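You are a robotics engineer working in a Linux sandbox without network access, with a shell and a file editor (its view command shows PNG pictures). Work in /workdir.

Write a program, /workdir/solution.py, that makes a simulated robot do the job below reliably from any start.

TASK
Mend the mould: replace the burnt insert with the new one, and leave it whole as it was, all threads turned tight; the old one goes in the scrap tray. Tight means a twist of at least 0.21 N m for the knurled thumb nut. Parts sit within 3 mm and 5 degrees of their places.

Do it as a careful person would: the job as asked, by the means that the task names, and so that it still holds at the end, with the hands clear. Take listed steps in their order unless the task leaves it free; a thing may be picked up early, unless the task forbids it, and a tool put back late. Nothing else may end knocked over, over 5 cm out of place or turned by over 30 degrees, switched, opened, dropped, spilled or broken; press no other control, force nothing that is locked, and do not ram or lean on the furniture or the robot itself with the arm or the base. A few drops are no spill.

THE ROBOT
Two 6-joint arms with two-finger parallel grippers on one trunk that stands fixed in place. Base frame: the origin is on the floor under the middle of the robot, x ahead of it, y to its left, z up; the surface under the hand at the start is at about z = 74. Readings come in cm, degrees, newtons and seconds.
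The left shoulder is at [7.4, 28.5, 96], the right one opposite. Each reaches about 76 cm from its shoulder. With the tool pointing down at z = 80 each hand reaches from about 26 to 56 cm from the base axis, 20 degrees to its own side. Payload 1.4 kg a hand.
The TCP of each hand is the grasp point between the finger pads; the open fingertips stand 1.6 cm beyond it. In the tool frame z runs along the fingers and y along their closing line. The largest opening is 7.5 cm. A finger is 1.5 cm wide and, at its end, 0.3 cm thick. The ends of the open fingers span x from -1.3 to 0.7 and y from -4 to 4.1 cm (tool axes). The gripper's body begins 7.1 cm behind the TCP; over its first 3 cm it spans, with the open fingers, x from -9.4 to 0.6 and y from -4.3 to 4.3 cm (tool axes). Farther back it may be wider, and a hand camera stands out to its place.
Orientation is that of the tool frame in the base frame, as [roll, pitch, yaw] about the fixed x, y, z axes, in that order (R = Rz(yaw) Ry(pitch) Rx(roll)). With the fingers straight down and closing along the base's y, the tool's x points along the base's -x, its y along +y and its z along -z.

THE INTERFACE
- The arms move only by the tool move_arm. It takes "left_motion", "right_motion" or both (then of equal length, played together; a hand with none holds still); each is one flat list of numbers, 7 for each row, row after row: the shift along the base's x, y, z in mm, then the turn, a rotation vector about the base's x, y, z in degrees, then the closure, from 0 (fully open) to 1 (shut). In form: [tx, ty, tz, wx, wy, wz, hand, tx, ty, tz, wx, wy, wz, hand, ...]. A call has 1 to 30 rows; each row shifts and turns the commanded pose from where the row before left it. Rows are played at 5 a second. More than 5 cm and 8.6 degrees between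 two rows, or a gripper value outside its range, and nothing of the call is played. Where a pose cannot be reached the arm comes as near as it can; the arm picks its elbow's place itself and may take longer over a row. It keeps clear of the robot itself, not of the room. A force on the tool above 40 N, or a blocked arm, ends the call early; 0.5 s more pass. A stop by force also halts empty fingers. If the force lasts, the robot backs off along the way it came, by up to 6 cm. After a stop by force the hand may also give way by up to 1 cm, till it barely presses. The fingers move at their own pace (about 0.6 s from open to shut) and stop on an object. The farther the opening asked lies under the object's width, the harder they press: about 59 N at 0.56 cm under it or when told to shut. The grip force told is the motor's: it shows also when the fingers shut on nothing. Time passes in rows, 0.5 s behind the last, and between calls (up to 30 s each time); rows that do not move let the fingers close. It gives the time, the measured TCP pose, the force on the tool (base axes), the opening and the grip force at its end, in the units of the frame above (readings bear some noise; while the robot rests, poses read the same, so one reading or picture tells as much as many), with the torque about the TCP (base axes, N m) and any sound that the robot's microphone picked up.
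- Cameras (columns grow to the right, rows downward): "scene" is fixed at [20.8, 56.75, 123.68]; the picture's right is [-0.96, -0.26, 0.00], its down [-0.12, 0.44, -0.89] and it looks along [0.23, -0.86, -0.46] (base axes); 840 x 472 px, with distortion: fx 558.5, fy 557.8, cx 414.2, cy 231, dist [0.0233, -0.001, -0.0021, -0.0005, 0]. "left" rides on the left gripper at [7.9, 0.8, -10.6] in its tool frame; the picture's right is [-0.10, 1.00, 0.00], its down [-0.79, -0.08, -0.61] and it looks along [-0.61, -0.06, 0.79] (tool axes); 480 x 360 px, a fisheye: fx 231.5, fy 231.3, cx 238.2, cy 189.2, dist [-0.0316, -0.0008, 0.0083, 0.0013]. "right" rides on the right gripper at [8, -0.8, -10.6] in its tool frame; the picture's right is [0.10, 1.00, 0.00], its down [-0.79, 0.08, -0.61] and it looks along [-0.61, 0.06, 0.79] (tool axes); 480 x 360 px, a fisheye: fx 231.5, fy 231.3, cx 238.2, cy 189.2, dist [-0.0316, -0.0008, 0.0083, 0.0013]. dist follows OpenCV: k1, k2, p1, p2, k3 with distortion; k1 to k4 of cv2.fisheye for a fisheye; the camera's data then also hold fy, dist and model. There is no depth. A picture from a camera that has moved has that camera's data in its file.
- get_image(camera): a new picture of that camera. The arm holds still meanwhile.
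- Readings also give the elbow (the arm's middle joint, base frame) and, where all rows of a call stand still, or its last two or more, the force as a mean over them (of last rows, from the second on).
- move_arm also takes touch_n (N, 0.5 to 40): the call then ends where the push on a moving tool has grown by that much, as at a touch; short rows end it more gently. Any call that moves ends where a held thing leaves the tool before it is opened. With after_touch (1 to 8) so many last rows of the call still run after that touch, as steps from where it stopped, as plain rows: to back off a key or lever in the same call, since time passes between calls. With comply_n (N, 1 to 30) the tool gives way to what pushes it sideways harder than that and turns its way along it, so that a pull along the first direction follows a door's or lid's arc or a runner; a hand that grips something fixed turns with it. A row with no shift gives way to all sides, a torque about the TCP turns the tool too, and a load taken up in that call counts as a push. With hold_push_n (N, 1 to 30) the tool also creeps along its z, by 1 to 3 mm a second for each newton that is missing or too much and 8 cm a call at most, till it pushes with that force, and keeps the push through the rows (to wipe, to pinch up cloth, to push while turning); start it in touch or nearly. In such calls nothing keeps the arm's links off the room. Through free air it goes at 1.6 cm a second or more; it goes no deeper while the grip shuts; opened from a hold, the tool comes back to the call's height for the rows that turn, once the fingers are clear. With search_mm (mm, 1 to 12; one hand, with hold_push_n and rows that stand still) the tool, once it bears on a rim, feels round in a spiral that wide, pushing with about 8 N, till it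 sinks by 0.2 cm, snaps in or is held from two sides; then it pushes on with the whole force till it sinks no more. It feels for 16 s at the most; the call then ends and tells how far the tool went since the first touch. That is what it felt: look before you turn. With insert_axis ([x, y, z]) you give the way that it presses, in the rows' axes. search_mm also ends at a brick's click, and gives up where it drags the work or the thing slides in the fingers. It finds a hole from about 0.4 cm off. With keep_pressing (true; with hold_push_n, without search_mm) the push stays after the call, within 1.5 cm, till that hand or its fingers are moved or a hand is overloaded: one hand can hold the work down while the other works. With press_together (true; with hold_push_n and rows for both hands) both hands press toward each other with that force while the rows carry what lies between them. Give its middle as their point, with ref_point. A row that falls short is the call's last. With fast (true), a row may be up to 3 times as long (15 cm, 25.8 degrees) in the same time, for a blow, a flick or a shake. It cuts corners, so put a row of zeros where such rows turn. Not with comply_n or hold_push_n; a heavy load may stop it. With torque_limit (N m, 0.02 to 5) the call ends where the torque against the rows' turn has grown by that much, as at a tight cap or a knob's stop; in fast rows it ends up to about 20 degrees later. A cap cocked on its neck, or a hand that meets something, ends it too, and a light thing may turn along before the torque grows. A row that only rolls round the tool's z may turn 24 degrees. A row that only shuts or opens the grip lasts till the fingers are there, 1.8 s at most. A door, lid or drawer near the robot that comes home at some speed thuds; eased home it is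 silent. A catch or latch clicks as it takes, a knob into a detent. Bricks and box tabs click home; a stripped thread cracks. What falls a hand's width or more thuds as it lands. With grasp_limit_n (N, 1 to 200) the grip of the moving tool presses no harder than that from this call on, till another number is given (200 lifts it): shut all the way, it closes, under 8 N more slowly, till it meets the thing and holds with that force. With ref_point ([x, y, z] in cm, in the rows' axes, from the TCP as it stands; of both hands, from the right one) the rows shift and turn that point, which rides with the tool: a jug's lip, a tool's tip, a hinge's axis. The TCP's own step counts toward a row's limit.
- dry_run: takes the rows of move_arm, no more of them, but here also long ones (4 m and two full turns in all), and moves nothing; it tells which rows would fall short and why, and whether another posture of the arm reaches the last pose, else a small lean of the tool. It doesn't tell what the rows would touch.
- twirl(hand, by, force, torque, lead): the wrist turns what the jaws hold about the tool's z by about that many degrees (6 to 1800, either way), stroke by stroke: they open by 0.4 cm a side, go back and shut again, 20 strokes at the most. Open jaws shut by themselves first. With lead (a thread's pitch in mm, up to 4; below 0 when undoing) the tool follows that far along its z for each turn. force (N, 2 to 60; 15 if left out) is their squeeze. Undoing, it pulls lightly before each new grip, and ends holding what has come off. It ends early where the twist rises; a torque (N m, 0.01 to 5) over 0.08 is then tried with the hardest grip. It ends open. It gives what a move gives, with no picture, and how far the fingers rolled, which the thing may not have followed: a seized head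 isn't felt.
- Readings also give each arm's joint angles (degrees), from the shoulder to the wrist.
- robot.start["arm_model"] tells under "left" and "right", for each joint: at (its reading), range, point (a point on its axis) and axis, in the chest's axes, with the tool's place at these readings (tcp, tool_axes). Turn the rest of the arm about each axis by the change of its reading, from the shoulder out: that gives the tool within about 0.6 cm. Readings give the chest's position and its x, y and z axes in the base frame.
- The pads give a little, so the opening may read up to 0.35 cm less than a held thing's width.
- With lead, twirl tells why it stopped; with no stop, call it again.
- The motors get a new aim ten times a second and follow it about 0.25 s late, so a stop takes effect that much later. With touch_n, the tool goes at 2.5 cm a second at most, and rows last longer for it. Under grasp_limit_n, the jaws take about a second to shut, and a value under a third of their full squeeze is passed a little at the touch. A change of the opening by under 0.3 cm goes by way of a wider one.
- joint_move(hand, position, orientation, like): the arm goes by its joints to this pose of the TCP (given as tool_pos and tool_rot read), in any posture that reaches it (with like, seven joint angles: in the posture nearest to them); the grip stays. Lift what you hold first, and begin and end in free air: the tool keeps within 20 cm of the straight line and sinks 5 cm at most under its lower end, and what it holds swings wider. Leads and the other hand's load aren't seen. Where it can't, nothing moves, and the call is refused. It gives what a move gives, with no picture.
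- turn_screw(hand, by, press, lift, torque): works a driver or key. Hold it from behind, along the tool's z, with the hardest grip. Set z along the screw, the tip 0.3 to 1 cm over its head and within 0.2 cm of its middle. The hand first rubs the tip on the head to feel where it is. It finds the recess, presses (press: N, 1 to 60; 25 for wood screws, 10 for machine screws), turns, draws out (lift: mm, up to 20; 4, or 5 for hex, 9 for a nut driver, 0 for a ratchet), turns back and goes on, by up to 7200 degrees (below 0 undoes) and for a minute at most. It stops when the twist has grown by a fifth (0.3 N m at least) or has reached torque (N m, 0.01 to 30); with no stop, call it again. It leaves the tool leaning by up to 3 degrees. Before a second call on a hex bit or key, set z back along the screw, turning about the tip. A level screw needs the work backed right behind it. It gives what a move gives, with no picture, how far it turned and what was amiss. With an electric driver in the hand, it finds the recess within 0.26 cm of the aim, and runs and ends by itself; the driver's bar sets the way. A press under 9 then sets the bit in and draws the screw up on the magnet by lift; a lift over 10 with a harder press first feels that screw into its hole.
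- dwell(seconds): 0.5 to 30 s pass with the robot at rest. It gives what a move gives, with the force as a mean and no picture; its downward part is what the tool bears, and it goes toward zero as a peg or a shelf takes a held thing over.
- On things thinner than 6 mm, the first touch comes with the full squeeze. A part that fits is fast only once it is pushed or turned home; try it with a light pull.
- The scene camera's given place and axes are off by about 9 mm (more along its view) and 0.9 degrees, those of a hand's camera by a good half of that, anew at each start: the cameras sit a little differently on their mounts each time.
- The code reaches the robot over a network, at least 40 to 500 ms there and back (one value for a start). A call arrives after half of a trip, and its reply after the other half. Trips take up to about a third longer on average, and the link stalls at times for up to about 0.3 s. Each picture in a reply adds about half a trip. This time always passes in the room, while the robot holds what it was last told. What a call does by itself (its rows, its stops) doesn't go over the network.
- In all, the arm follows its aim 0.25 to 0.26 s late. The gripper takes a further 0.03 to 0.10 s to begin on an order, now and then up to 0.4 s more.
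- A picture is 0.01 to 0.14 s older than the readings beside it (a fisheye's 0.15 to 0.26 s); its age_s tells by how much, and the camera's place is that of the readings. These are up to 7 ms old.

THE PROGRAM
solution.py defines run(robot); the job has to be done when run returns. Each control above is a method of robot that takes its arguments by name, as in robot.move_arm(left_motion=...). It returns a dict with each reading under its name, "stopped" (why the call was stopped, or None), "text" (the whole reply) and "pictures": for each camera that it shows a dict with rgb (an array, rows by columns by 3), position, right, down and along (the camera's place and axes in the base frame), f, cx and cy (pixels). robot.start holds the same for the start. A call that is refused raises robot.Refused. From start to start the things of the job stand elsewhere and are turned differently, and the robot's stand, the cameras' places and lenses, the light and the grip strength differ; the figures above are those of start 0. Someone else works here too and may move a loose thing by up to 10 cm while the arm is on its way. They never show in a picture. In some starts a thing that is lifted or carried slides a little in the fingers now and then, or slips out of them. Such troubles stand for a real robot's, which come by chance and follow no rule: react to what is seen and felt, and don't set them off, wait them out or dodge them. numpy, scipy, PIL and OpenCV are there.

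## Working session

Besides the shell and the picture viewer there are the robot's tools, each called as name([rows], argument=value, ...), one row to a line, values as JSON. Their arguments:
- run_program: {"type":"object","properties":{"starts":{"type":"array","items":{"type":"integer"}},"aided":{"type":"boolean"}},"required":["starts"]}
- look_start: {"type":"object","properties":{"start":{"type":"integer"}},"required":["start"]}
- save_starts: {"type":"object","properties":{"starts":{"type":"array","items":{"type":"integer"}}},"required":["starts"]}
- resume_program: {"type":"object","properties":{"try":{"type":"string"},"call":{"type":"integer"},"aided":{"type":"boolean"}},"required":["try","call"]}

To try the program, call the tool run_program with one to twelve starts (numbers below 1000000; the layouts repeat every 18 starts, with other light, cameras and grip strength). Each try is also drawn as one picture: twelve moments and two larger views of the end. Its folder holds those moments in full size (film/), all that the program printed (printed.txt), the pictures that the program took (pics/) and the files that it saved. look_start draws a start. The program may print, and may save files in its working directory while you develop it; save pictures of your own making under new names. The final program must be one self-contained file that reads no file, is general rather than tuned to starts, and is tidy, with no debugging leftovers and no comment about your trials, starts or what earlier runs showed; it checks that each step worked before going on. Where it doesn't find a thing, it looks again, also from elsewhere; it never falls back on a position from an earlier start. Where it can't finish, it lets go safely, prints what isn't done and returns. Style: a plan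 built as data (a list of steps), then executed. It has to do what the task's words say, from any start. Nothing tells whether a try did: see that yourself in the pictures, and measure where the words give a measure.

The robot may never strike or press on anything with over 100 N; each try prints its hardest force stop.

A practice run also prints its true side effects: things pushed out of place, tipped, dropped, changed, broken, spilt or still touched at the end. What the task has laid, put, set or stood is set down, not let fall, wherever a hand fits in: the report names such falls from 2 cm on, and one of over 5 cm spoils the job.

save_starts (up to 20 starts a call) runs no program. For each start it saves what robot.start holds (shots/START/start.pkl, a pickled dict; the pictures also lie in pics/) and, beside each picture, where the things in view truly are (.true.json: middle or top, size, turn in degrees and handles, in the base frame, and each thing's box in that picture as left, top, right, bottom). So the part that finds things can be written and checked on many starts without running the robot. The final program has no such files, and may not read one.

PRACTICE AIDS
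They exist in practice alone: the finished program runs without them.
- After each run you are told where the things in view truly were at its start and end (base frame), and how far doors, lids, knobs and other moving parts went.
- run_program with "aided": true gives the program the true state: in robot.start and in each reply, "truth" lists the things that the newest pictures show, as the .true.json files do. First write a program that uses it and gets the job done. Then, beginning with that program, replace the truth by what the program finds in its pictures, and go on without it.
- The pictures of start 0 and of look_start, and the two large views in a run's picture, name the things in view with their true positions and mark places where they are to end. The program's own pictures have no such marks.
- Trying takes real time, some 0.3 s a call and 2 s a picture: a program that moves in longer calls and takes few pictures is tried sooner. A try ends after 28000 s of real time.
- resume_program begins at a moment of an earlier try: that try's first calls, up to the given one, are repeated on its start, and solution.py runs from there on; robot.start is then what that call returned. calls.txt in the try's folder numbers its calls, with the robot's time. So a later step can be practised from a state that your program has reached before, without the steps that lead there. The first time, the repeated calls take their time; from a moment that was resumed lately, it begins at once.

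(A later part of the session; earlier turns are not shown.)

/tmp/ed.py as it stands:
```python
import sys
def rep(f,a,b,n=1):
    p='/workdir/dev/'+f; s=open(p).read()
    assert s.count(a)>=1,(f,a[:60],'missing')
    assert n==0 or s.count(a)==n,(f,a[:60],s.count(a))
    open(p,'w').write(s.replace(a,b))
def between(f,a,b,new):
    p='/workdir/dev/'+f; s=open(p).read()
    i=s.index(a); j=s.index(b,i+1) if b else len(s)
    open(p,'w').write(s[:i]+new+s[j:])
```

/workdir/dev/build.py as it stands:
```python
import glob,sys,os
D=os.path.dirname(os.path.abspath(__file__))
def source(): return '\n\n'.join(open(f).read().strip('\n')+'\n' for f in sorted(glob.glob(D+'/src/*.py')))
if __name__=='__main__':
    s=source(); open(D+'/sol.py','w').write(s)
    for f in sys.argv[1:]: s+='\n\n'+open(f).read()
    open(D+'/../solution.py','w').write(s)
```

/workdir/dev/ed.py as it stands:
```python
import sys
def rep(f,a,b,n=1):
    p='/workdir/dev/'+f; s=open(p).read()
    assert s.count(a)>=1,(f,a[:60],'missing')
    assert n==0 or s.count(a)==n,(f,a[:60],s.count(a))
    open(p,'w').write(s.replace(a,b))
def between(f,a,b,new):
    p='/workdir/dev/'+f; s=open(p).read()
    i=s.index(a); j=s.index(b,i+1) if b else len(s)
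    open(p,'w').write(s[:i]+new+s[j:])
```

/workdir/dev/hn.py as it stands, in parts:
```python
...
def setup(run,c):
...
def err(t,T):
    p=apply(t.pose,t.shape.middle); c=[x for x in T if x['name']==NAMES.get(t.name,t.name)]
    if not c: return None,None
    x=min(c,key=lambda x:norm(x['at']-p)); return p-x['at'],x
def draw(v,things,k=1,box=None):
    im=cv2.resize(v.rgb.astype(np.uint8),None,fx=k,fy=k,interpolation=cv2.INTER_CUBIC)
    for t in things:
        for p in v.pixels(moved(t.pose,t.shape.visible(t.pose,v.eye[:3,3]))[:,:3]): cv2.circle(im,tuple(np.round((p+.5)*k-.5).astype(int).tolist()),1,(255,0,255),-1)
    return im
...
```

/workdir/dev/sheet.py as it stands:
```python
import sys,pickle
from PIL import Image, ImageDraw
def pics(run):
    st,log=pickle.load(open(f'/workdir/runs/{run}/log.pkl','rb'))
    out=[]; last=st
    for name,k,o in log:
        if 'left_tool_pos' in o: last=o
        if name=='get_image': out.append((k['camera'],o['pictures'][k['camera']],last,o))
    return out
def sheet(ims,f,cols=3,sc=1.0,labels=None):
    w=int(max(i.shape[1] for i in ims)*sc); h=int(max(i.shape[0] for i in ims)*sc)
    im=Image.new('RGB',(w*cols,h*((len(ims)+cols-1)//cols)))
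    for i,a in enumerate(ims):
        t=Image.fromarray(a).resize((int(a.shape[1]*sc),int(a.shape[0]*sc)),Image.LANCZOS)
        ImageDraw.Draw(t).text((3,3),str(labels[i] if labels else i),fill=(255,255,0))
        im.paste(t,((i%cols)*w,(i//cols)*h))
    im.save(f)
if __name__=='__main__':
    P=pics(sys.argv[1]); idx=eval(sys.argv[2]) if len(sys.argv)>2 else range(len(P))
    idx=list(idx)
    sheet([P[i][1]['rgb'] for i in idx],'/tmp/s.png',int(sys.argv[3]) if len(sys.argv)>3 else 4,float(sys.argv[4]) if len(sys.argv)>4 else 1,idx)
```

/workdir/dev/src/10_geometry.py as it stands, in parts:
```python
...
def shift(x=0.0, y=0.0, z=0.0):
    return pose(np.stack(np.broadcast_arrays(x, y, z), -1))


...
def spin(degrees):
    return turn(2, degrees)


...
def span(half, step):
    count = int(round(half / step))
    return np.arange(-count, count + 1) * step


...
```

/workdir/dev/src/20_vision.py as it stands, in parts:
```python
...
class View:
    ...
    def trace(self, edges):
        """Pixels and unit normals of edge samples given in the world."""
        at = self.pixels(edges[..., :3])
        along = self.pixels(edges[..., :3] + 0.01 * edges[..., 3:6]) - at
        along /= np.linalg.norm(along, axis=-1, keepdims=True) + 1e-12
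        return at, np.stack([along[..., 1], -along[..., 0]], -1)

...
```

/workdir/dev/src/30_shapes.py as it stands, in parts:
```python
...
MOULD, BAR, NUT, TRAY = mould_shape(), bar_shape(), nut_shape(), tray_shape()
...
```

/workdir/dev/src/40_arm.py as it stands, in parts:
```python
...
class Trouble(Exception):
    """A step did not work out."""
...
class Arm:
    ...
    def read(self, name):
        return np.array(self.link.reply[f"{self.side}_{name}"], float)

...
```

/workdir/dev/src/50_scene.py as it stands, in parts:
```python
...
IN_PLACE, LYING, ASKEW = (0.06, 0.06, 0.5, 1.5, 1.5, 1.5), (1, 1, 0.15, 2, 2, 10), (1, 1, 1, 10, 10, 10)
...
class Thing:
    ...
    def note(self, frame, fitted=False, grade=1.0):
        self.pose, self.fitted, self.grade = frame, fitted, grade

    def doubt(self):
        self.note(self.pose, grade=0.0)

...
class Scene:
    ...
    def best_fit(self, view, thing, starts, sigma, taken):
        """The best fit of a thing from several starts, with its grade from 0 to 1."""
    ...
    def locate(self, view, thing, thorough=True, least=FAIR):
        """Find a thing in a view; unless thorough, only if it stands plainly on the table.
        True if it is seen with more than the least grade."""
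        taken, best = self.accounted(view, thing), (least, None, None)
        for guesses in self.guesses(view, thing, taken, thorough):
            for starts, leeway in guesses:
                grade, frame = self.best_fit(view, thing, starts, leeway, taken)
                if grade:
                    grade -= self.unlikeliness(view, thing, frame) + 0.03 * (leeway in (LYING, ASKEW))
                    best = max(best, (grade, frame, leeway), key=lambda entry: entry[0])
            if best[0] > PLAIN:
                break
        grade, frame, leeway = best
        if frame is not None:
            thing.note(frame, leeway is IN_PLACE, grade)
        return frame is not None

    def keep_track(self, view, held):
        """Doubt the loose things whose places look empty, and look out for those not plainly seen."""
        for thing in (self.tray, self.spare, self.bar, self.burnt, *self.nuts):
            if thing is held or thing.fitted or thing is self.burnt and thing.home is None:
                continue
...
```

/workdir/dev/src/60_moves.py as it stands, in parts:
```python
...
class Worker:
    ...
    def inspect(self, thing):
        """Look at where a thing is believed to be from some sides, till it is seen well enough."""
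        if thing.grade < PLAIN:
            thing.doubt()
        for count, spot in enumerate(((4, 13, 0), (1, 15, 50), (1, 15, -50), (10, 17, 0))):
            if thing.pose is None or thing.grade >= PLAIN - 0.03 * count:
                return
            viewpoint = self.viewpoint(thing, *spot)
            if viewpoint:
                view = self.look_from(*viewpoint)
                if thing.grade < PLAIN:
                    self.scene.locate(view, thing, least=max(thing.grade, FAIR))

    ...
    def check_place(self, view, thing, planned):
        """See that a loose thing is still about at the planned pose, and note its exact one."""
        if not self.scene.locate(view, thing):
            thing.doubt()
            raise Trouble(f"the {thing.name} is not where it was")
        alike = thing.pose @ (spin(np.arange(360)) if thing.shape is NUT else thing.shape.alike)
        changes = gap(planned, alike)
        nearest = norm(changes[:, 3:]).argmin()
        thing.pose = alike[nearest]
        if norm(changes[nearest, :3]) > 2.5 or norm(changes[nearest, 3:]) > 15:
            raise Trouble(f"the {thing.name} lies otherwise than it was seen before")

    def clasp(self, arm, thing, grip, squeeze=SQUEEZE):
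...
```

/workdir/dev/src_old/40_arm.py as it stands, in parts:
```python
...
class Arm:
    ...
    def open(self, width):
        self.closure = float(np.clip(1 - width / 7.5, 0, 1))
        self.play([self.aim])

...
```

```bash
cd /workdir/dev; cat tv.sh sh.py ov.py | head -60; cat x_drop.py
```

```text
#!/bin/bash
# tv.sh RUN FROMCALL TOCALL [width]: compact trace
awk -v a=$2 -v b=$3 '{c=substr($2,2)+0; if(c>=a&&c<=b)print}' /workdir/runs/$1/trace.txt | sed -E 's/ +/ /g; s/\[ /[/g; s/ \]/]/g; s/(^|[ [-])0\./\1./g; s/ [0-9.]+s$//; s/\[(left nut|right nut|new insert|burnt insert|clamp bar|scrap tray) true/[T/; s/^ ?[0-9.]+ //' | cut -c1-${4:-200}
import sys,glob,pickle,numpy as np
from PIL import Image
from sheet import sheet
def picmap(run):
    st,log=pickle.load(open(f'/workdir/runs/{run}/log.pkl','rb'))
    fs=sorted((f for f in glob.glob(f'/workdir/runs/{run}/pics/*.png') if not f.split('/')[-1].startswith('000_')),key=lambda f:int(f.split('/')[-1].split('_')[0]))
    n0=st.get('n0',0); calls=[n0+i+1 for i,(c,k,o) in enumerate(log) if c=='get_image']
    return dict(zip(calls[::-1],fs[::-1]))
if __name__=='__main__':
    run=sys.argv[1]; idx=eval(sys.argv[2]); M=picmap(run)
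    ims=[np.array(Image.open(M[i]).convert('RGB')) for i in idx]
    if len(sys.argv)>5: x0,y0,x1,y1=eval(sys.argv[5]); ims=[i[y0:y1,x0:x1] for i in ims]
    sheet(ims,'/tmp/s.png',int(sys.argv[3]) if len(sys.argv)>3 else 3,float(sys.argv[4]) if len(sys.argv)>4 else 1,list(idx))
"""overlay: python3 ov.py RUN "[calls]" name crop scale -> /tmp/s.png"""
import build,sys,pickle,json; exec(build.source())
from sh import picmap
from PIL import Image
from sheet import sheet
def getview(run,c,M=None):
    M=M or picmap(run); f=M[c]; j=json.load(open(f[:-4]+'.json')); j['rgb']=np.array(Image.open(f).convert('RGB')); v=View(j)
    v.eye,poses=pickle.load(open(f'/workdir/runs/{run}/views.pkl','rb'))[c]; return v,poses
SH={'mould':MOULD,'clamp bar':BAR,'right nut':NUT,'left nut':NUT,'insert':INSERT,'new insert':INSERT,'burnt insert':BURNT,'scrap tray':TRAY}
if __name__=='__main__':
    run=sys.argv[1]; x0,y0,x1,y1=eval(sys.argv[4]); k=int(sys.argv[5]); ims=[]; cs=eval(sys.argv[2])
    for c in cs:
        v,poses=getview(run,c); im=cv2.resize(v.rgb[y0:y1,x0:x1].astype(np.uint8),None,fx=k,fy=k,interpolation=cv2.INTER_CUBIC)
        for n,P in poses:
            if sys.argv[3] in n or sys.argv[3]=='all':
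                for p in v.pixels(moved(P,SH[n].visible(P,v.eye[:3,3]))[:,:3]): cv2.circle(im,tuple(np.round((p-(x0,y0)+.5)*k-.5).astype(int).tolist()),1,(255,0,255),-1)
        ims.append(im)
    sheet(ims,'/tmp/s.png',min(len(ims),int(sys.argv[6]) if len(sys.argv)>6 else 3),1,cs)
# ---- experiment: drop things in many places and photograph the outcome
def drop_at(m,arm,frame,tag):
    thing=arm.load
    m.travel(arm,frame@inverse(arm.hold)); arm.settle(frame@inverse(arm.hold))
    arm.carry(None); arm.play([thing.shape.width+1.5]); arm.play([arm.aim]*4)
    place=frame[:3,3]; thing.pose=None; thing.fitted=False
    arm.play(arm.aims(shift(z=3.2)@arm.tool),1.0); m.look(arm); n=[DEV['n']]
    for dz,dyaw in((15,0),(12.5,50),(12.5,-50)):
        try:
            g=shift(place[0]-1,place[1],TABLE_Z+dz); g=g@hand_down(arm.chain.bearing(g)+dyaw,12)
            if arm.slack(g[None])[0]<3: continue
            m.travel(arm,g); m.look(arm); n.append(DEV['n'])
        except Trouble: pass
    tr('DROP',thing.name,tag,place,n,[(t['name'],t['centre'],t['yaw'],t['tilt']) for t in DEV['truth'] if 'centre' in t and norm(np.array(t['centre'][:2])-place[:2])<14 and t['name']==({'right nut':'knurled thumb nut','left nut':'knurled thumb nut','new insert':'insert'}).get(thing.name,thing.name) and not(t['name']=='insert' and t['tilt']==0 and abs(t['centre'][2]-78)<.1)])
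    DEV.setdefault('drops',[]).append((thing.name,tag,place,n))
    pickle.dump(DEV['drops'],open('drops.pkl','wb'))
def exp_steps(m):
    rng=np.random.default_rng(int(abs(m.link.robot.start['right_tool_pos'][0]*1000))); sc=m.scene
    def nutdrop(arm):
        nut=arm.load; M=sc.mould.pose; k=rng.integers(6); home=M@nut.home; yaw=spin(heading(nut.pose)-heading(M)); e=np.sign(nut.home[1,3])
        off=[(.1,0,1.6),(.3,.25,2.8),(-11,e*4,-.5),(-11,e*4,-2.6),(-6,0,2.6),(-1.8,e*1,2.6)][k]
        drop_at(m,arm,home@shift(*off)@yaw,k)
    m.park=nutdrop
    for name in('right nut','left nut'):
        try: m.unscrew(name)
        except Trouble: pass
    del m.park
    for thing in(sc.bar,sc.burnt,sc.spare):
        try:
            k=rng.integers(6)
            if thing is sc.bar: goal=sc.mould.pose@thing.home@shift([.1,-1.0,-3.2,-5.5,-7,-8.5][k],rng.normal()*.3,[2.4,3.6,3.6,3.6,3.6,3.6][k])@spin(rng.normal()*2*(k>0))
            elif thing is sc.burnt: goal=sc.mould.pose@thing.home@shift([-.25,-.6,-1.5,-2.8,-4.2,-5.5][k],rng.normal()*.4,[2.6,3.8,3.8,3.8,3.8,3.8][k])@spin(rng.normal()*4)
            else: goal=shift(*thing.pose[:2,3],TABLE_Z+5)@spin(heading(thing.pose))@turn(k%2,[0,0,40,40,-25,-40][k])
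            leg,_=m.route(thing,thing.pose); thing.pose=leg.source; m.take(leg.arm,thing,leg.grip)
            if thing is sc.bar and abs(wrap(heading(goal)-heading(thing.pose)))>90: goal=goal@spin(180)
            drop_at(m,leg.arm,goal,k)
        except Trouble as t:
            try: m.recover()
            except Trouble: pass
PLAN[1:-1]=[Step('drop things',exp_steps,())]
```

```bash
cd /workdir/dev; cat > /tmp/e.py <<'E'
from ed import *
rep('src/60_moves.py','''> 15:
            raise Trouble(f"the {thing.name} lies''','''> 15:
            thing.doubt()
            raise Trouble(f"the {thing.name} lies''')
E
PYTHONPATH=.:$PYTHONPATH python3 /tmp/e.py
cat > v1.py <<'E'
from hn import *
import re
# hover views of loose things: shift the believed pose, see what locate says
for run in sys.argv[1:]:
    L=open(f'/workdir/runs/{run}/trace.txt').read().split('\n'); cs=[]
    for i,l in enumerate(L):
        if l.strip().endswith('approach clamp bar') :
            for k in L[i+1:i+8]:
                if ' look ' in k: cs.append(int(k.split()[1][1:])); break
    for c in cs[1:]:
        out=[]
        for d in (0,-6,-3,3,6):
            sc,v,arm,T=setup(run,c); t=sc.bar; x=[a for a in T if a['name']=='clamp bar'][0]
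            if x['at'][2]>77: break
            t.note(shift(*x['at'][:2],74)@spin(x['yaw']+90)@shift(0,d,0)); ok=sc.locate(v,t)
            out.append(f"{d}: {ok} {t.grade:.2f} {err(t,T)[0][:2]}")
        print(run,c,*out,sep=' | ')
E
python3 v1.py 013_start109 013_start110 013_start112 013_start113 013_start117 013_start119 013_start120 013_start122 013_start125 2>&1 | head -30
```

```text
013_start109 | 227 | 0: True 0.87 [-0.03  0.32] | -6: True 0.82 [-0.02  1.36] | -3: True 0.83 [-0.02  1.36] | 3: True 0.84 [-0.02  1.36] | 6: True 0.83 [-0.02  1.36]
013_start109 | 243 | 0: True 0.94 [ 0.01 -0.04] | -6: True 0.92 [ 0.01 -0.04] | -3: True 0.93 [ 0.01 -0.04] | 3: True 0.93 [ 0.01 -0.04] | 6: True 0.92 [ 0.01 -0.04]
013_start109 | 247 | 0: True 0.92 [-0.02 -0.  ] | -6: True 0.90 [-0.02  0.  ] | -3: True 0.91 [-0.02  0.  ] | 3: True 0.91 [-0.02  0.  ] | 6: True 0.90 [-0.02  0.  ]
013_start109 | 422 | 0: True 0.94 [-0.01 -0.05] | -6: True 0.81 [-0.02  0.23] | -3: True 0.82 [-0.02  0.23] | 3: True 0.83 [-0.02  0.23] | 6: True 0.82 [-0.02  0.23]
013_start110 | 234 | 0: True 0.92 [0.01 0.27] | -6: True 0.88 [0.01 0.39] | -3: True 0.88 [0.01 0.39] | 3: True 0.89 [0.01 0.39] | 6: True 0.88 [0.01 0.39]
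013_start112 | 236 | 0: True 0.87 [0.04 0.46] | -6: True 0.88 [ 0.08 -0.02] | -3: True 0.88 [ 0.08 -0.02] | 3: True 0.88 [ 0.08 -0.02] | 6: True 0.88 [ 0.08 -0.02]
013_start113 | 218 | 0: True 0.87 [0.07 0.7 ] | -6: True 0.92 [ 0.09 -0.02] | -3: True 0.93 [ 0.09 -0.02] | 3: True 0.93 [ 0.09 -0.02] | 6: True 0.92 [ 0.09 -0.02]
013_start117 | 240 | 0: True 0.90 [0.07 0.31] | -6: True 0.90 [0.07 0.31] | -3: True 0.91 [0.07 0.31] | 3: True 0.91 [0.07 0.31] | 6: True 0.90 [0.07 0.31]
013_start117 | 255 | 0: True 0.88 [-0.01  0.28] | -6: True 0.83 [-0.03  0.55] | -3: True 0.84 [-0.03  0.55] | 3: True 0.84 [-0.03  0.55] | 6: True 0.83 [-0.03  0.55]
013_start119 | 254 | 0: True 0.89 [0.   0.51] | -6: True 0.90 [0.02 0.02] | -3: True 0.91 [0.02 0.02] | 3: True 0.91 [0.02 0.02] | 6: True 0.90 [0.02 0.02]
013_start119 | 303
013_start120 | 220 | 0: True 0.94 [-0.01  0.04] | -6: True 0.86 [-0.01  0.3 ] | -3: True 0.87 [-0.01  0.3 ] | 3: True 0.87 [-0.01  0.3 ] | 6: True 0.86 [-0.01  0.3 ]
013_start122 | 216 | 0: True 0.91 [0.07 0.07] | -6: True 0.81 [0.05 0.97] | -3: True 0.82 [ 0.09 -1.45] | 3: True 0.83 [0.05 1.04] | 6: True 0.82 [0.05 0.97]
013_start125 | 259 | 0: True 0.92 [0.04 0.01] | -6: True 0.90 [0.04 0.01] | -3: True 0.91 [0.04 0.01] | 3: True 0.91 [0.04 0.01] | 6: True 0.90 [0.04 0.01]
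```

```bash
cd /workdir/dev; cat > v2.py <<'E'
from hn import *
ims=[]
for run,c in (('013_start113',218),('013_start109',227)):
    sc,v,arm,T=setup(run,c); t=sc.bar; x=[a for a in T if a['name']=='clamp bar'][0]
    t.note(shift(*x['at'][:2],74)@spin(x['yaw']+90)); print(err(t,T)[0]); ims.append(draw(v,[t],2)); sc.locate(v,t); print(err(t,T)[0]); ims.append(draw(v,[t],2))
sheet([i[:,240:720] for i in ims],'/tmp/s.png',4,1,[0,1,2,3])
E
python3 v2.py
```

```text
[0. 0. 0.]
[ 0.07  0.7  -0.12]
[0. 0. 0.]
[-0.03  0.32 -0.08]
```

View /tmp/s.png

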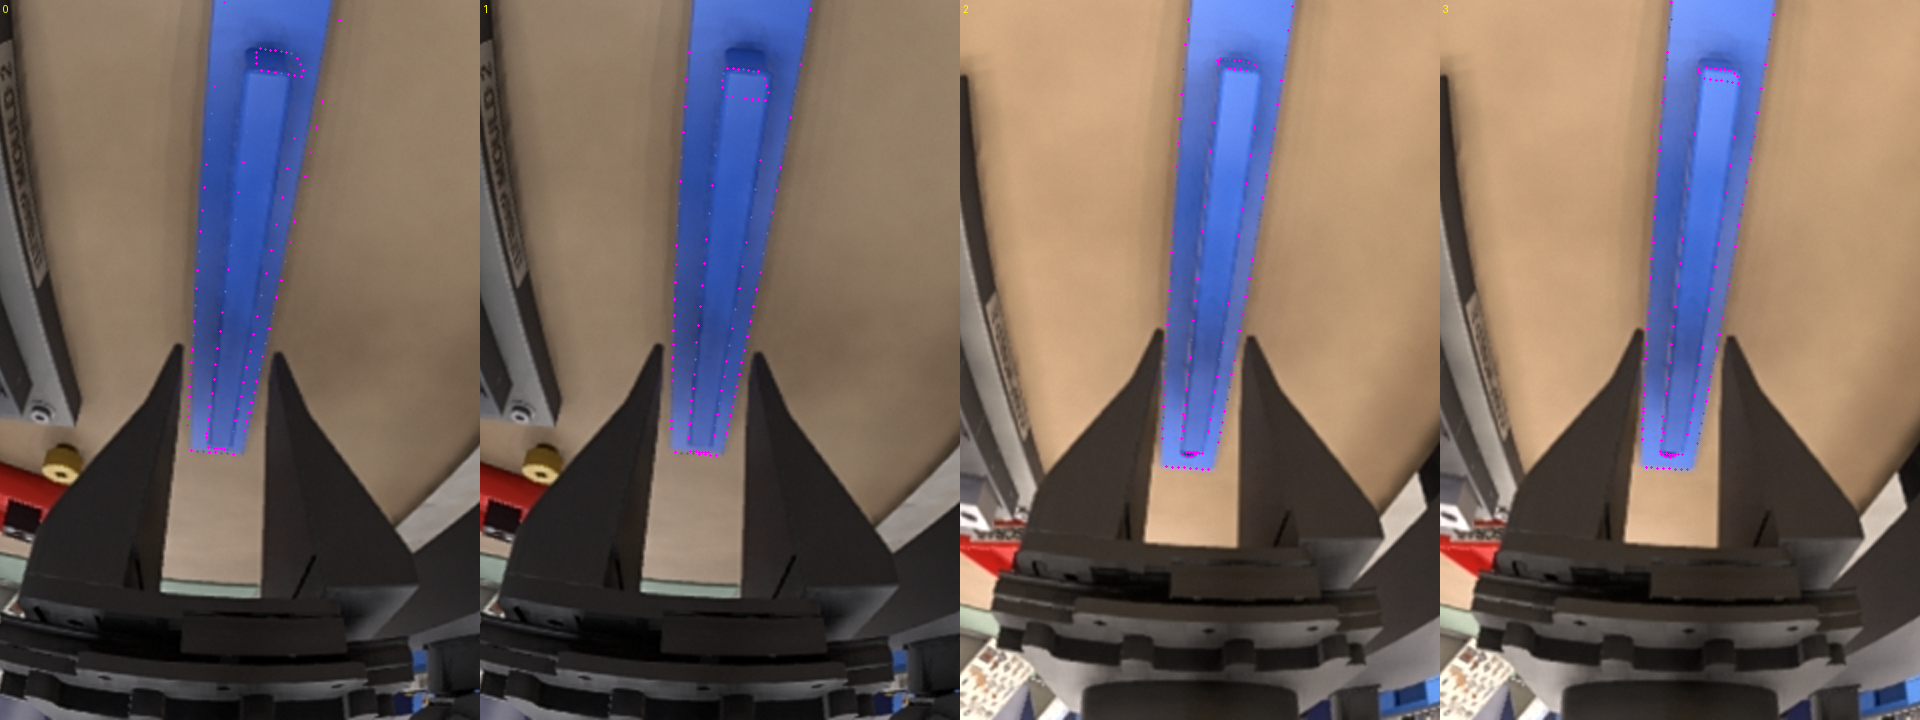

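```bash
cd /workdir/dev; cat > /tmp/e.py <<'E'
from ed import *
rep('src/50_scene.py','''        grade, frame, leeway = best
        if frame is not None:
            thing.note(frame, leeway is IN_PLACE, grade)
        return frame is not None
''','''        grade, frame, leeway = best
        if frame is None:
            return False
        if thing.shape is BAR and leeway is not IN_PLACE:  # its few cross edges are easily mixed up
            shifted = self.best_fit(view, thing, frame @ shift(y=span(1.5, 0.25)), leeway, taken)
            frame = shifted[1] if shifted[0] else frame
        thing.note(frame, leeway is IN_PLACE, grade)
        return True
''')
E
PYTHONPATH=.:$PYTHONPATH python3 /tmp/e.py; python3 v1.py 013_start109 013_start110 013_start112 013_start113 013_start117 013_start119 013_start120 013_start122 013_start125 2>&1 | head -30
```

```text
013_start109 | 227 | 0: True 0.87 [-0.02  0.05] | -6: True 0.82 [-0.02  0.05] | -3: True 0.83 [-0.02  0.05] | 3: True 0.84 [-0.02  0.05] | 6: True 0.83 [-0.02  0.05]
013_start109 | 243 | 0: True 0.94 [ 0.02 -0.04] | -6: True 0.92 [ 0.02 -0.03] | -3: True 0.93 [ 0.02 -0.03] | 3: True 0.93 [ 0.02 -0.03] | 6: True 0.92 [ 0.02 -0.03]
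013_start109 | 247 | 0: True 0.92 [-0.02  0.  ] | -6: True 0.90 [-0.02  0.01] | -3: True 0.91 [-0.02  0.01] | 3: True 0.91 [-0.02  0.01] | 6: True 0.90 [-0.02  0.01]
013_start109 | 422 | 0: True 0.94 [-0.01 -0.05] | -6: True 0.81 [-0.01 -0.05] | -3: True 0.82 [-0.01 -0.05] | 3: True 0.83 [-0.01 -0.05] | 6: True 0.82 [-0.01 -0.05]
013_start110 | 234 | 0: True 0.92 [0.02 0.08] | -6: True 0.88 [ 0.03 -0.01] | -3: True 0.88 [ 0.03 -0.01] | 3: True 0.89 [ 0.03 -0.01] | 6: True 0.88 [ 0.03 -0.01]
013_start112 | 236 | 0: True 0.87 [ 0.1  -0.37] | -6: True 0.88 [ 0.1  -0.38] | -3: True 0.88 [ 0.1  -0.38] | 3: True 0.88 [ 0.1  -0.38] | 6: True 0.88 [ 0.1  -0.38]
013_start113 | 218 | 0: True 0.87 [ 0.09 -0.02] | -6: True 0.92 [ 0.09 -0.02] | -3: True 0.93 [ 0.09 -0.02] | 3: True 0.93 [ 0.09 -0.02] | 6: True 0.92 [ 0.09 -0.02]
013_start117 | 240 | 0: True 0.90 [ 0.09 -0.1 ] | -6: True 0.90 [0.09 0.07] | -3: True 0.91 [0.09 0.07] | 3: True 0.91 [0.09 0.07] | 6: True 0.90 [0.09 0.07]
013_start117 | 255 | 0: True 0.88 [0.   0.08] | -6: True 0.83 [-0.    0.09] | -3: True 0.84 [-0.    0.09] | 3: True 0.84 [-0.    0.09] | 6: True 0.83 [-0.    0.09]
013_start119 | 254 | 0: True 0.89 [0.02 0.03] | -6: True 0.90 [0.02 0.02] | -3: True 0.91 [0.02 0.02] | 3: True 0.91 [0.02 0.02] | 6: True 0.90 [0.02 0.02]
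013_start119 | 303
013_start120 | 220 | 0: True 0.94 [-0.01  0.05] | -6: True 0.86 [-0.01  0.05] | -3: True 0.87 [-0.01  0.05] | 3: True 0.87 [-0.01  0.05] | 6: True 0.86 [-0.01  0.05]
013_start122 | 216 | 0: True 0.91 [ 0.07 -0.1 ] | -6: True 0.81 [0.07 0.02] | -3: True 0.82 [ 0.08 -0.31] | 3: True 0.83 [ 0.07 -0.1 ] | 6: True 0.82 [0.07 0.02]
013_start125 | 259 | 0: True 0.92 [ 0.06 -0.28] | -6: True 0.90 [0.04 0.01] | -3: True 0.91 [0.04 0.01] | 3: True 0.91 [0.04 0.01] | 6: True 0.90 [0.04 0.01]
```

```bash
cd /workdir/dev; echo '{}' > cfg.json; python3 build.py x_dev.py
```

```text
(no output)
```

run_program(starts=[143,144,147,151,156,159], aided=true)

```text
start 143: the program ran to its end; ended at 1168 s after 486 calls; force stops 0; side effects: none; picture: runs/015_start143/film.png
truly, at the start (base frame, cm): insert middle [49.4, -9.5, 78.0], turned -90.0 degrees; insert middle [39.7, -41.9, 76.0], turned 12.0 degrees; insert middle [49.4, -24.5, 78.0], turned -90.0 degrees; insert middle [55.6, -9.5, 78.0], turned 90.0 degrees; insert middle [55.6, -17.0, 78.0], turned 90.0 degrees; insert middle [55.6, -24.5, 78.0], turned 90.0 degrees; clamp bar middle [52.5, -17.0, 80.3], turned -90.0 degrees; knurled thumb nut middle [52.5, -4.2, 80.1], turned -90.0 degrees; knurled thumb nut middle [52.5, -29.8, 80.1], turned -90.0 degrees; burnt insert middle [49.4, -17.0, 78.0], turned -90.0 degrees; mould scrap top [54.7, 13.5, 74.4], turned -102.0 degrees; jaw pad middle [30.5, 8.0, 75.7], turned -87.0 degrees; scrap tray middle [54.7, 13.5, 75.5], turned -102.0 degrees; black-tipped post strap middle [50.3, -70.5, 75.9], turned 0.0 degrees; pasted negative plate middle [50.3, -78.5, 81.6], turned 0.0 degrees
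truly, at the end (base frame, cm): insert middle [49.4, -9.5, 78.0], turned -90.0 degrees; insert middle [49.4, -17.0, 78.0], turned -90.0 degrees; insert middle [49.4, -24.5, 78.0], turned -90.0 degrees; insert middle [55.6, -9.5, 78.0], turned 90.0 degrees; insert middle [55.6, -17.0, 78.0], turned 90.0 degrees; insert middle [55.6, -24.5, 78.0], turned 90.0 degrees; clamp bar middle [52.5, -16.9, 80.3], turned -90.0 degrees; knurled thumb nut middle [52.5, -4.2, 80.1], turned 24.0 degrees; knurled thumb nut middle [52.5, -29.8, 80.1], turned -18.0 degrees; burnt insert middle [53.4, 13.8, 76.4], turned 78.0 degrees; mould scrap top [54.7, 13.5, 74.4], turned -102.0 degrees; jaw pad middle [30.5, 8.0, 75.7], turned -87.0 degrees; scrap tray middle [54.7, 13.5, 75.5], turned -102.0 degrees; jaw pad middle [49.5, 63.5, 75.7], turned -90.0 degrees
The left nut is turned with 0.55 N m.
The right nut is turned with 0.59 N m.
done

start 144: the program ran to its end; ended at 1038 s after 435 calls; force stops 0; side effects: none; picture: runs/015_start144/film.png
truly, at the start (base frame, cm): insert middle [44.4, -9.5, 78.0], turned -90.0 degrees; insert middle [39.8, -40.1, 76.0], turned 35.0 degrees; insert middle [44.4, -24.5, 78.0], turned -90.0 degrees; insert middle [50.6, -9.5, 78.0], turned 90.0 degrees; insert middle [50.6, -17.0, 78.0], turned 90.0 degrees; insert middle [50.6, -24.5, 78.0], turned 90.0 degrees; clamp bar middle [47.5, -17.0, 80.3], turned -90.0 degrees; knurled thumb nut middle [47.5, -4.2, 80.1], turned -90.0 degrees; knurled thumb nut middle [47.5, -29.8, 80.1], turned -90.0 degrees; burnt insert middle [44.4, -17.0, 78.0], turned -90.0 degrees; mould scrap top [39.9, 7.4, 74.4], turned -72.0 degrees; jaw pad middle [25.5, 8.0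, 75.7], turned -87.0 degrees; scrap tray middle [39.9, 7.4, 75.5], turned -72.0 degrees; leaflet middle [70.6, -13.6, 87.3], turned -94.0 degrees
truly, at the end (base frame, cm): insert middle [44.4, -9.5, 78.0], turned -90.0 degrees; insert middle [44.4, -17.1, 78.0], turned -90.0 degrees; insert middle [44.4, -24.5, 78.0], turned -90.0 degrees; insert middle [50.6, -9.5, 78.0], turned 90.0 degrees; insert middle [50.6, -17.0, 78.0], turned 90.0 degrees; insert middle [50.6, -24.5, 78.0], turned 90.0 degrees; clamp bar middle [47.5, -16.9, 80.3], turned -90.0 degrees; knurled thumb nut middle [47.5, -4.2, 80.1], turned -17.0 degrees; knurled thumb nut middle [47.5, -29.8, 80.1], turned -6.0 degrees; burnt insert middle [40.0, 7.4, 76.4], turned -42.0 degrees; mould scrap top [39.9, 7.4, 74.4], turned -72.0 degrees; jaw pad middle [25.5, 8.0, 75.7], turned -87.0 degrees; lock pin middle [34.0, 63.1, 75.6], turned -90.0 degrees; scrap tray middle [39.9, 7.4, 75.5], turned -72.0 degrees; jaw pad middle [44.5, 63.5, 75.7], turned -90.0 degrees; gripper jaw middle [54.0, 63.5, 78.6], turned -90.0 degrees
The left nut is turned with 0.47 N m.
The right nut is turned with 0.46 N m.
done

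start 147: the program ran to its end; ended at 1175 s after 450 calls; force stops 0; side effects: none; picture: runs/015_start147/film.png
truly, at the start (base frame, cm): insert middle [49.4, -9.5, 78.0], turned -90.0 degrees; insert middle [45.7, -37.7, 76.0], turned -46.0 degrees; insert middle [49.4, -24.5, 78.0], turned -90.0 degrees; insert middle [55.6, -9.5, 78.0], turned 90.0 degrees; insert middle [55.6, -17.0, 78.0], turned 90.0 degrees; insert middle [55.6, -24.5, 78.0], turned 90.0 degrees; clamp bar middle [52.5, -17.0, 80.3], turned -90.0 degrees; knurled thumb nut middle [52.5, -4.2, 80.1], turned -90.0 degrees; knurled thumb nut middle [52.5, -29.8, 80.1], turned -90.0 degrees; burnt insert middle [49.4, -17.0, 78.0], turned -90.0 degrees; mould scrap top [60.6, 10.9, 74.4], turned -86.0 degrees; jaw pad middle [30.5, 8.0, 75.7], turned -87.0 degrees; scrap tray middle [60.6, 10.9, 75.5], turned -86.0 degrees
truly, at the end (base frame, cm): insert middle [49.4, -9.5, 78.0], turned -90.0 degrees; insert middle [49.3, -17.0, 78.0], turned -90.0 degrees; insert middle [49.4, -24.5, 78.0], turned -90.0 degrees; insert middle [55.6, -9.5, 78.0], turned 90.0 degrees; insert middle [55.6, -17.0, 78.0], turned 90.0 degrees; insert middle [55.6, -24.5, 78.0], turned 90.0 degrees; clamp bar middle [52.5, -16.9, 80.3], turned -90.0 degrees; knurled thumb nut middle [52.5, -4.2, 80.1], turned 65.0 degrees; knurled thumb nut middle [52.5, -29.8, 80.1], turned -11.0 degrees; burnt insert middle [60.4, 10.9, 76.4], turned 79.0 degrees; mould scrap top [60.6, 10.9, 74.4], turned -86.0 degrees; jaw pad middle [30.5, 8.0, 75.7], turned -87.0 degrees; lock pin middle [39.0, 63.1, 75.6], turned -90.0 degrees; jaw pad middle [49.5, 63.5, 75.7], turned -90.0 degrees
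The left nut is turned with 0.63 N m.
The right nut is turned with 0.59 N m.
done

start 151: the program ran to its end; ended at 986 s after 398 calls; force stops 0; side effects: none; picture: runs/015_start151/film.png
truly, at the start (base frame, cm): insert middle [44.4, 5.5, 78.0], turned -90.0 degrees; insert middle [32.6, 7.8, 76.0], turned 75.0 degrees; insert middle [44.4, -9.5, 78.0], turned -90.0 degrees; insert middle [50.6, 5.5, 78.0], turned 90.0 degrees; insert middle [50.6, -2.0, 78.0], turned 90.0 degrees; insert middle [50.6, -9.5, 78.0], turned 90.0 degrees; clamp bar middle [47.5, -2.0, 80.3], turned -90.0 degrees; knurled thumb nut middle [47.5, 10.8, 80.1], turned -90.0 degrees; knurled thumb nut middle [47.5, -14.8, 80.1], turned -90.0 degrees; burnt insert middle [44.4, -2.0, 78.0], turned -90.0 degrees; mould scrap top [39.4, 27.9, 74.4], turned -117.0 degrees; jaw pad middle [25.5, 23.0, 75.7], turned -87.0 degrees; scrap tray middle [39.4, 27.9, 75.5], turned -117.0 degrees; pasted negative plate middle [45.3, -63.5, 81.6], turned 0.0 degrees; black-tipped post strap middle [45.3, -55.5, 75.9], turned 0.0 degrees; pasted negative plate middle [45.3, -67.1, 81.6], turned 0.0 degrees
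truly, at the end (base frame, cm): insert middle [44.4, 5.5, 78.0], turned -90.0 degrees; insert middle [44.4, -2.0, 78.0], turned -90.0 degrees; insert middle [44.4, -9.5, 78.0], turned -90.0 degrees; insert middle [50.6, 5.5, 78.0], turned 90.0 degrees; insert middle [50.6, -2.0, 78.0], turned 90.0 degrees; insert middle [50.6, -9.5, 78.0], turned 90.0 degrees; clamp bar middle [47.4, -1.9, 80.3], turned -90.0 degrees; knurled thumb nut middle [47.5, 10.8, 80.1], turned -21.0 degrees; knurled thumb nut middle [47.5, -14.8, 80.1], turned 3.0 degrees; burnt insert middle [39.1, 28.1, 76.4], turned 3.0 degrees; mould scrap top [39.4, 27.9, 74.4], turned -117.0 degrees; jaw pad middle [25.5, 23.0, 75.7], turned -87.0 degrees; scrap tray middle [39.4, 27.9, 75.5], turned -117.0 degrees; black-tipped post strap middle [45.3, -55.5, 75.9], turned 0.0 degrees; pasted negative plate middle [45.3, -63.5, 81.6], turned 0.0 degrees; pasted negative plate middle [45.3, -67.1, 81.6], turned 0.0 degrees
The left nut is turned with 0.49 N m.
The right nut is turned with 0.54 N m.
done

start 156: the program ran to its end; ended at 959 s after 426 calls; force stops 0; side effects: none; picture: runs/015_start156/film.png
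truly, at the start (base frame, cm): insert middle [44.4, -4.5, 78.0], turned -90.0 degrees; insert middle [43.0, -32.7, 76.0], turned -2.0 degrees; insert middle [44.4, -19.5, 78.0], turned -90.0 degrees; insert middle [50.6, -4.5, 78.0], turned 90.0 degrees; insert middle [50.6, -12.0, 78.0], turned 90.0 degrees; insert middle [50.6, -19.5, 78.0], turned 90.0 degrees; clamp bar middle [47.5, -12.0, 80.3], turned -90.0 degrees; knurled thumb nut middle [47.5, 0.8, 80.1], turned -90.0 degrees; knurled thumb nut middle [47.5, -24.8, 80.1], turned -90.0 degrees; burnt insert middle [44.4, -12.0, 78.0], turned -90.0 degrees; mould scrap top [42.4, 12.2, 74.4], turned -80.0 degrees; lock pin middle [34.0, 68.1, 75.6], turned -90.0 degrees; jaw pad middle [25.5, 13.0, 75.7], turned -87.0 degrees; jaw pad middle [44.5, 68.5, 75.7], turned -90.0 degrees; black-tipped post strap middle [45.3, -65.5, 75.9], turned 0.0 degrees; scrap tray middle [42.4, 12.2, 75.5], turned -80.0 degrees
truly, at the end (base frame, cm): insert middle [44.4, -4.5, 78.0], turned -90.0 degrees; insert middle [44.4, -12.0, 78.0], turned -90.0 degrees; insert middle [44.4, -19.5, 78.0], turned -90.0 degrees; insert middle [50.6, -4.5, 78.0], turned 90.0 degrees; insert middle [50.6, -12.0, 78.0], turned 90.0 degrees; insert middle [50.6, -19.5, 78.0], turned 90.0 degrees; clamp bar middle [47.4, -12.1, 80.3], turned -90.0 degrees; knurled thumb nut middle [47.5, 0.8, 80.1], turned -116.0 degrees; knurled thumb nut middle [47.5, -24.8, 80.1], turned -15.0 degrees; burnt insert middle [41.7, 12.3, 76.4], turned -35.0 degrees; mould scrap top [42.4, 12.2, 74.4], turned -80.0 degrees; jaw pad middle [25.5, 13.0, 75.7], turned -87.0 degrees; scrap tray middle [42.4, 12.2, 75.5], turned -80.0 degrees; black-tipped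 post strap middle [45.3, -65.5, 75.9], turned 0.0 degrees
The left nut is turned with 0.55 N m.
The right nut is turned with 0.52 N m.
done

start 159: the program ran to its end; ended at 310 s after 150 calls; force stops 0; side effects: mould nut1 is still touched; picture: runs/015_start159/film.png
truly, at the start (base frame, cm): insert middle [44.4, -4.5, 78.0], turned -90.0 degrees; insert middle [61.0, -17.7, 76.0], turned -48.0 degrees; insert middle [44.4, -19.5, 78.0], turned -90.0 degrees; insert middle [50.6, -4.5, 78.0], turned 90.0 degrees; insert middle [50.6, -12.0, 78.0], turned 90.0 degrees; insert middle [50.6, -19.5, 78.0], turned 90.0 degrees; clamp bar middle [47.5, -12.0, 80.3], turned -90.0 degrees; knurled thumb nut middle [47.5, 0.8, 80.1], turned -90.0 degrees; knurled thumb nut middle [47.5, -24.8, 80.1], turned -90.0 degrees; burnt insert middle [44.4, -12.0, 78.0], turned -90.0 degrees; mould scrap top [49.4, 16.8, 74.4], turned -65.0 degrees; jaw pad middle [25.5, 13.0, 75.7], turned -87.0 degrees; scrap tray middle [49.4, 16.8, 75.5], turned -65.0 degrees
truly, at the end (base frame, cm): insert middle [44.4, -4.5, 78.0], turned -90.0 degrees; insert middle [61.0, -17.7, 76.0], turned -48.0 degrees; insert middle [50.6, -4.5, 78.0], turned 90.0 degrees; insert middle [50.6, -12.0, 78.0], turned 90.0 degrees; insert middle [50.6, -19.5, 78.0], turned 90.0 degrees; clamp bar middle [47.5, -12.0, 80.3], turned -90.0 degrees; knurled thumb nut middle [47.5, 0.8, 80.1], turned -90.0 degrees; knurled thumb nut middle [24.8, 17.6, 80.8], turned -124.0 degrees; mould scrap top [49.4, 16.8, 74.4], turned -65.0 degrees; jaw pad middle [25.5, 13.0, 75.7], turned -87.0 degrees; scrap tray middle [49.4, 16.8, 75.5], turned -65.0 degrees; lock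 pin middle [34.0, 68.1, 75.6], turned -90.0 degrees; jaw pad middle [44.5, 68.5, 75.7], turned -90.0 degrees
Trying to take off the right nut: the place for the right nut is taken.
Trying to take off the right nut: the place for the right nut is taken.
Trying to take off the right nut: the place for the right nut is taken.
Trying to take off the right nut: the place for the right nut is taken.
Trying to take off the right nut: the place for the right nut is taken.
Trying to take off the right nut: the right arm could not reach its goal.
Trying to take off the right nut: the right arm could not reach its goal.
Trying to take off the right nut: the right arm could not reach its goal.
Trying to take off the right nut: the right arm could not reach its goal.
Trying to take off the right nut: the right arm could not reach its goal.
FAILED at take off the right nut
Trying to take the hands away: the right arm could not reach its goal.
Trying to take the hands away: the right arm could not reach its goal.
Trying to take the hands away: the right arm could not reach its goal.
Trying to take the hands away: the right arm could not reach its goal.
Trying to take the hands away: the right arm could not reach its goal.
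Trying to take the hands away: the right arm could not reach its goal.
Trying to take the hands away: the right arm could not reach its goal.
Trying to take the hands away: the right arm could not reach its goal.
Trying to take the hands away: the right arm could not reach its goal.
Trying to take the hands away: the right arm could not reach its goal.
```

```bash
cd /workdir/dev; ./tv.sh 015_start159 1 60 200 | grep -v "play ->\|clasp" | head -50; echo ...; ./tv.sh 015_start159 85 125 220 | head -70
```

```text
c7 calibrate -> True [7.49 -.59 -9.78]
c13 calibrate -> True [8.13 1.15 -10.86]
c16 locate -> scrap tray passing True .78 < T0.78> [T [49.4, 16.8, 75.5] yaw -65.0 tilt 0 est-true [.01 .19 -.13] lean .4]
c16 look r [44.13 -11.88 96.12] yaw 20 tilt 5 .89/577 [-.01 -. -.1 -2.02 2.95 .06]
c18 look r [34.4 -8.43 95.71] yaw 15 tilt -5 .92/495 [.32 -.27 -.13 -.21 -.19 .09]
c20 look r [27.67 -28.72 95.68] yaw -0 tilt -12 .90/324 [-.32 1.02 -.25 .89 -.24 -.07]
c22 look r [42.4 -43.33 96.17] yaw -0 tilt 0 .92/581 [.26 .69 .09 .35 -.1 .03]
c24 look r [51.49 -27.95 96.27] yaw 0 tilt 15 .87/587 [-.29 .02 .07 . .17 -.13]
c27 look l [43.73 13.22 96.1] yaw -18 tilt 7 .92/587 [-.33 1.25 . .57 1.61 1.39]
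c29 locate -> scrap tray passing True .80 < T0.83> [T [49.4, 16.8, 75.5] yaw -65.0 tilt 0 est-true [.11 -.06 -.11] lean .1]
c29 look l [34.41 8.11 95.66] yaw -15 tilt -5 .95/349 [.21 .13 -.1 .34 -.24 .18]
c31 look l [28. 29.48 95.94] yaw -0 tilt -12 .93/444 [-.03 -.22 .02 -.61 -.34 -.07]
c33 locate -> new insert passing True .85 < T0.85> [T [61.0, -17.7, 76.0] yaw -48.0 tilt 0 est-true [-.07 .17 .] lean .0]
c33 look l [42.16 43.59 96.09] yaw -0 tilt 0 .93/365 [.15 -.21 .02 -.22 .08 -.16]
c35 locate -> scrap tray passing True .81 < T0.81> [T [49.4, 16.8, 75.5] yaw -65.0 tilt 0 est-true [-.01 .03 -.14] lean .3]
c35 locate -> new insert passing True .93 < T0.93> [T [61.0, -17.7, 76.0] yaw -48.0 tilt 0 est-true [-.07 -.01 -.01] lean .1]
c35 look l [51.93 28.05 96.06] yaw -0 tilt 15 .92/354 [-.02 -.05 .09 -.26 .11 -.01]
c37 look l [45.05 19.13 86.74] yaw -16 tilt 11 .94/558 [-.16 .11 .03 .22 .05 .04]
c37 locate -> scrap tray True .78 < T0.78 T0.65> [T [49.4, 16.8, 75.5] yaw -65.0 tilt 0 est-true [.1 -.09 -.19] lean .2]
c39 look l [48.29 16.98 89.31] yaw 34 tilt 12 .94/184 [-.11 .05 .13 -.09 .17 -.01]
c39 locate -> scrap tray False .78 < T0.75 T0.76> [T [49.4, 16.8, 75.5] yaw -65.0 tilt 0 est-true [.1 -.09 -.19] lean .2]
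c41 look l [48.82 18.22 89.11] yaw -66 tilt 12 .90/278 [.07 -.21 -.07 -.05 .1 -.19]
c41 locate -> scrap tray False .78 < T0.76 T0.76> [T [49.4, 16.8, 75.5] yaw -65.0 tilt 0 est-true [.1 -.09 -.19] lean .2]
c41 STEP 1 take off the right nut
c41 swing_for -> right tilt 10 -92..108
c45 look r [47.7 -24.45 85.54] yaw 108 tilt 10 .87/340 [-.15 -.14 .12 .2 -.13 -.18]
c47 look r [47.13 -23.83 85.18] yaw 9 tilt 10 .94/536 [-.11 .08 -.02 -.03 .12 .21]
c49 look r [47.46 -23.55 85.32] yaw -92 tilt 10 .85/234 [-.17 .11 .07 .36 .17 .05]
c49 measure_rise -> -.07 P0.95 [T [47.5, -24.8, 80.1] yaw -90.0 tilt 0 est-true [. . .03] lean .0]
c49 measure_rise -> -.04 P0.95 [T [47.5, -24.8, 80.1] yaw -90.0 tilt 0 est-true [. . .03] lean .0]
c49 measure_rise -> -.13 P0.91 [T [47.5, -24.8, 80.1] yaw -90.0 tilt 0 est-true [. . .03] lean .0]
c49 approach right nut
c52 look r [47.47 -23.65 84.9] yaw -91 tilt 10 .86/234 [-.02 .02 .02 .01 .06 .01]
c53 settle -> miss [.01 -.07 .02 -.17 -.1 -.1] lead [. -.03 .01 -.08 -.05 -.05]
c54 look r [47.54 -23.67 84.49] yaw -92 tilt 10 .83/228 [.04 -. -.04 .07 -.05 .03]
c55 approach -> miss [-.04 .04 -.04 -.02 -.05 .07]
c59 look r [47.5 -23.62 81.43] yaw -92 tilt 10 .85/225 [-.02 .05 .05 -.23 -.12 .04]
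...
c85 clasp -> w 2.82 41.9N [T [47.5, -24.8, 80.8] yaw -93.0 tilt 0 est-true [. . -.05] lean .0]
c86 play -> lag [.08 .1 .05 .04 .05 .71] yaw 108 z 82.29 F [1.6 -.3 .7] T -.07 w 2.82
c88 lift -> False [T [47.5, -24.8, 80.8] yaw 108.0 tilt 0 est-true [. . .02] lean .0]
c90 clasp -> w 2.73 50.2N [T [47.5, -24.8, 80.8] yaw 107.0 tilt 0 est-true [. . .02] lean .0]
c91 play -> lag [.16 .09 .12 .05 -.25 .55] yaw 108 z 82.29 F [-1.4 -.4 -.8] T -.01 w 2.73
c93 look r [47.64 -24.2 84.27] yaw 109 tilt 10 .84/234 [.02 .03 -.11 -.15 .05 .5] hold True [. -.01 .03 .35 -.11 -.07] [T [47.6, -24.7, 83.1] yaw -53.0 tilt 0 est-true [-.07 .07 -.12] lean .3]
c93 lift -> True [T [47.6, -24.7, 83.1] yaw -53.0 tilt 0 est-true [-.07 .07 -.12] lean .3]
c93 set_down right nut [32. -32. 74.] yaw 30 tilt -0
c95 look r [31.65 -32. 79.78] yaw 30 tilt 9 None [. . . . . .] hold True [.01 .03 .01 -.49 .09 .09] [T [31.9, -32.3, 78.4] yaw -131.0 tilt 1 est-true [-.05 -.12 .08] lean 1.0]
c95 TROUBLE the place for the right nut is taken
c95 recover 
c96 set_down right nut [40. -32. 74.] yaw 30 tilt -0
c98 look r [39.94 -32.34 80.12] yaw 30 tilt 11 .76/220 [.04 -.17 -.06 .45 -.62 .09] hold True [. .01 -.01 .21 .03 -.04] [T [40.1, -32.7, 78.9] yaw -132.0 tilt 1 est-true [.08 -.12 -.06] lean 1.3]
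c98 TROUBLE the place for the right nut is taken
c98 recover 
c99 set_down right nut [36. 10. 74.] yaw 30 tilt -0
c101 look r [35.95 9.57 80.07] yaw 30 tilt 10 .88/225 [.21 -.36 -.12 -.45 .13 .02] hold True [-. . .02 -.15 -.03 .03] [T [36.5, 9.1, 78.8] yaw -132.0 tilt 1 est-true [.07 .01 -.03] lean .3]
c101 TROUBLE the place for the right nut is taken
c101 recover 
c102 set_down right nut [32. 16. 74.] yaw 45 tilt -0
c104 look r [31.82 15.7 79.73] yaw 45 tilt 10 None [. . . . . .] hold True [. -.01 -.01 .58 .03 -.11] [T [32.5, 15.1, 78.4] yaw -117.0 tilt 1 est-true [-.07 .25 .03] lean .8]
c104 TROUBLE the place for the right nut is taken
c104 recover 
c105 set_down right nut [30. 10. 74.] yaw -0 tilt -0
c107 look r [29.61 10.02 80.11] yaw 0 tilt 10 .88/232 [.06 -.05 .01 -.22 . -.15] hold True [-. -. .02 -.64 -.05 .12] [T [30.1, 9.4, 78.8] yaw -161.0 tilt 1 est-true [.19 .06 .] lean .7]
c107 TROUBLE the place for the right nut is taken
c107 recover 
c108 set_down right nut [26. 20. 74.] yaw 60 tilt -0
c109 !! ['right hand out of reach, approached as far as the arm can: row 11 (row 11: the arm would meet the other arm; short by .7 cm and 2.0 degrees)']
c110 TROUBLE the right arm could not reach its goal
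c110 recover 
c111 set_down right nut [26. 20. 74.] yaw 60 tilt -0
c112 !! ['right hand out of reach, approached as far as the arm can: row 2 (row 2: the arm would meet the other arm; short by 1.1 cm and 5.0 degrees)']
c113 TROUBLE the right arm could not reach its goal
c113 recover 
c114 set_down right nut [26. 20. 74.] yaw 60 tilt -0
c115 !! ['right hand out of reach, approached as far as the arm can: row 2 (row 2: the arm would meet the other arm; short by .9 cm and 4.0 degrees)']
c116 TROUBLE the right arm could not reach its goal
c116 recover 
c117 set_down right nut [26. 20. 74.] yaw 60 tilt -0
c118 !! ['right hand out of reach, approached as far as the arm can: row 2 (row 2: the arm would meet the other arm; short by 1.0 cm and 5.0 degrees)']
c119 TROUBLE the right arm could not reach its goal
c119 recover 
c120 set_down right nut [26. 20. 74.] yaw 60 tilt -0
c121 !! ['right hand out of reach, approached as far as the arm can: row 2 (row 2: the arm would meet the other arm; short by .9 cm and 4.0 degrees)']
c122 TROUBLE the right arm could not reach its goal
c122 recover 
c123 set_down right nut [26. 20. 74.] yaw 60 tilt -0
c124 !! ['right hand out of reach, approached as far as the arm can: row 2 (row 2: the arm would meet the other arm; short by .6 cm and 4.0 degrees)']
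c125 TROUBLE the right arm could not reach its goal
c125 recover 
```

```bash
cd /workdir/dev; cat > v3.py <<'E'
from hn import *
ims=[]
run=sys.argv[1]
for c in eval(sys.argv[2]):
    sc,v,arm,T=setup(run,c); im=v.rgb.astype(np.uint8); ims.append(im)
    m=np.zeros_like(im)
    for k,col in dict(table=(200,170,120),red=(255,0,0),blue=(0,0,255),brass=(255,255,0),steel=(180,180,180),soot=(60,60,60)).items(): m[v.colours[k]]=col
    m[~v.free]//=3; ims.append(m)
sheet(ims,'/tmp/s.png',4,1,list(range(len(ims))))
E
python3 v3.py 015_start159 "[95,98,101,18]"
```

```text
(no output)
```

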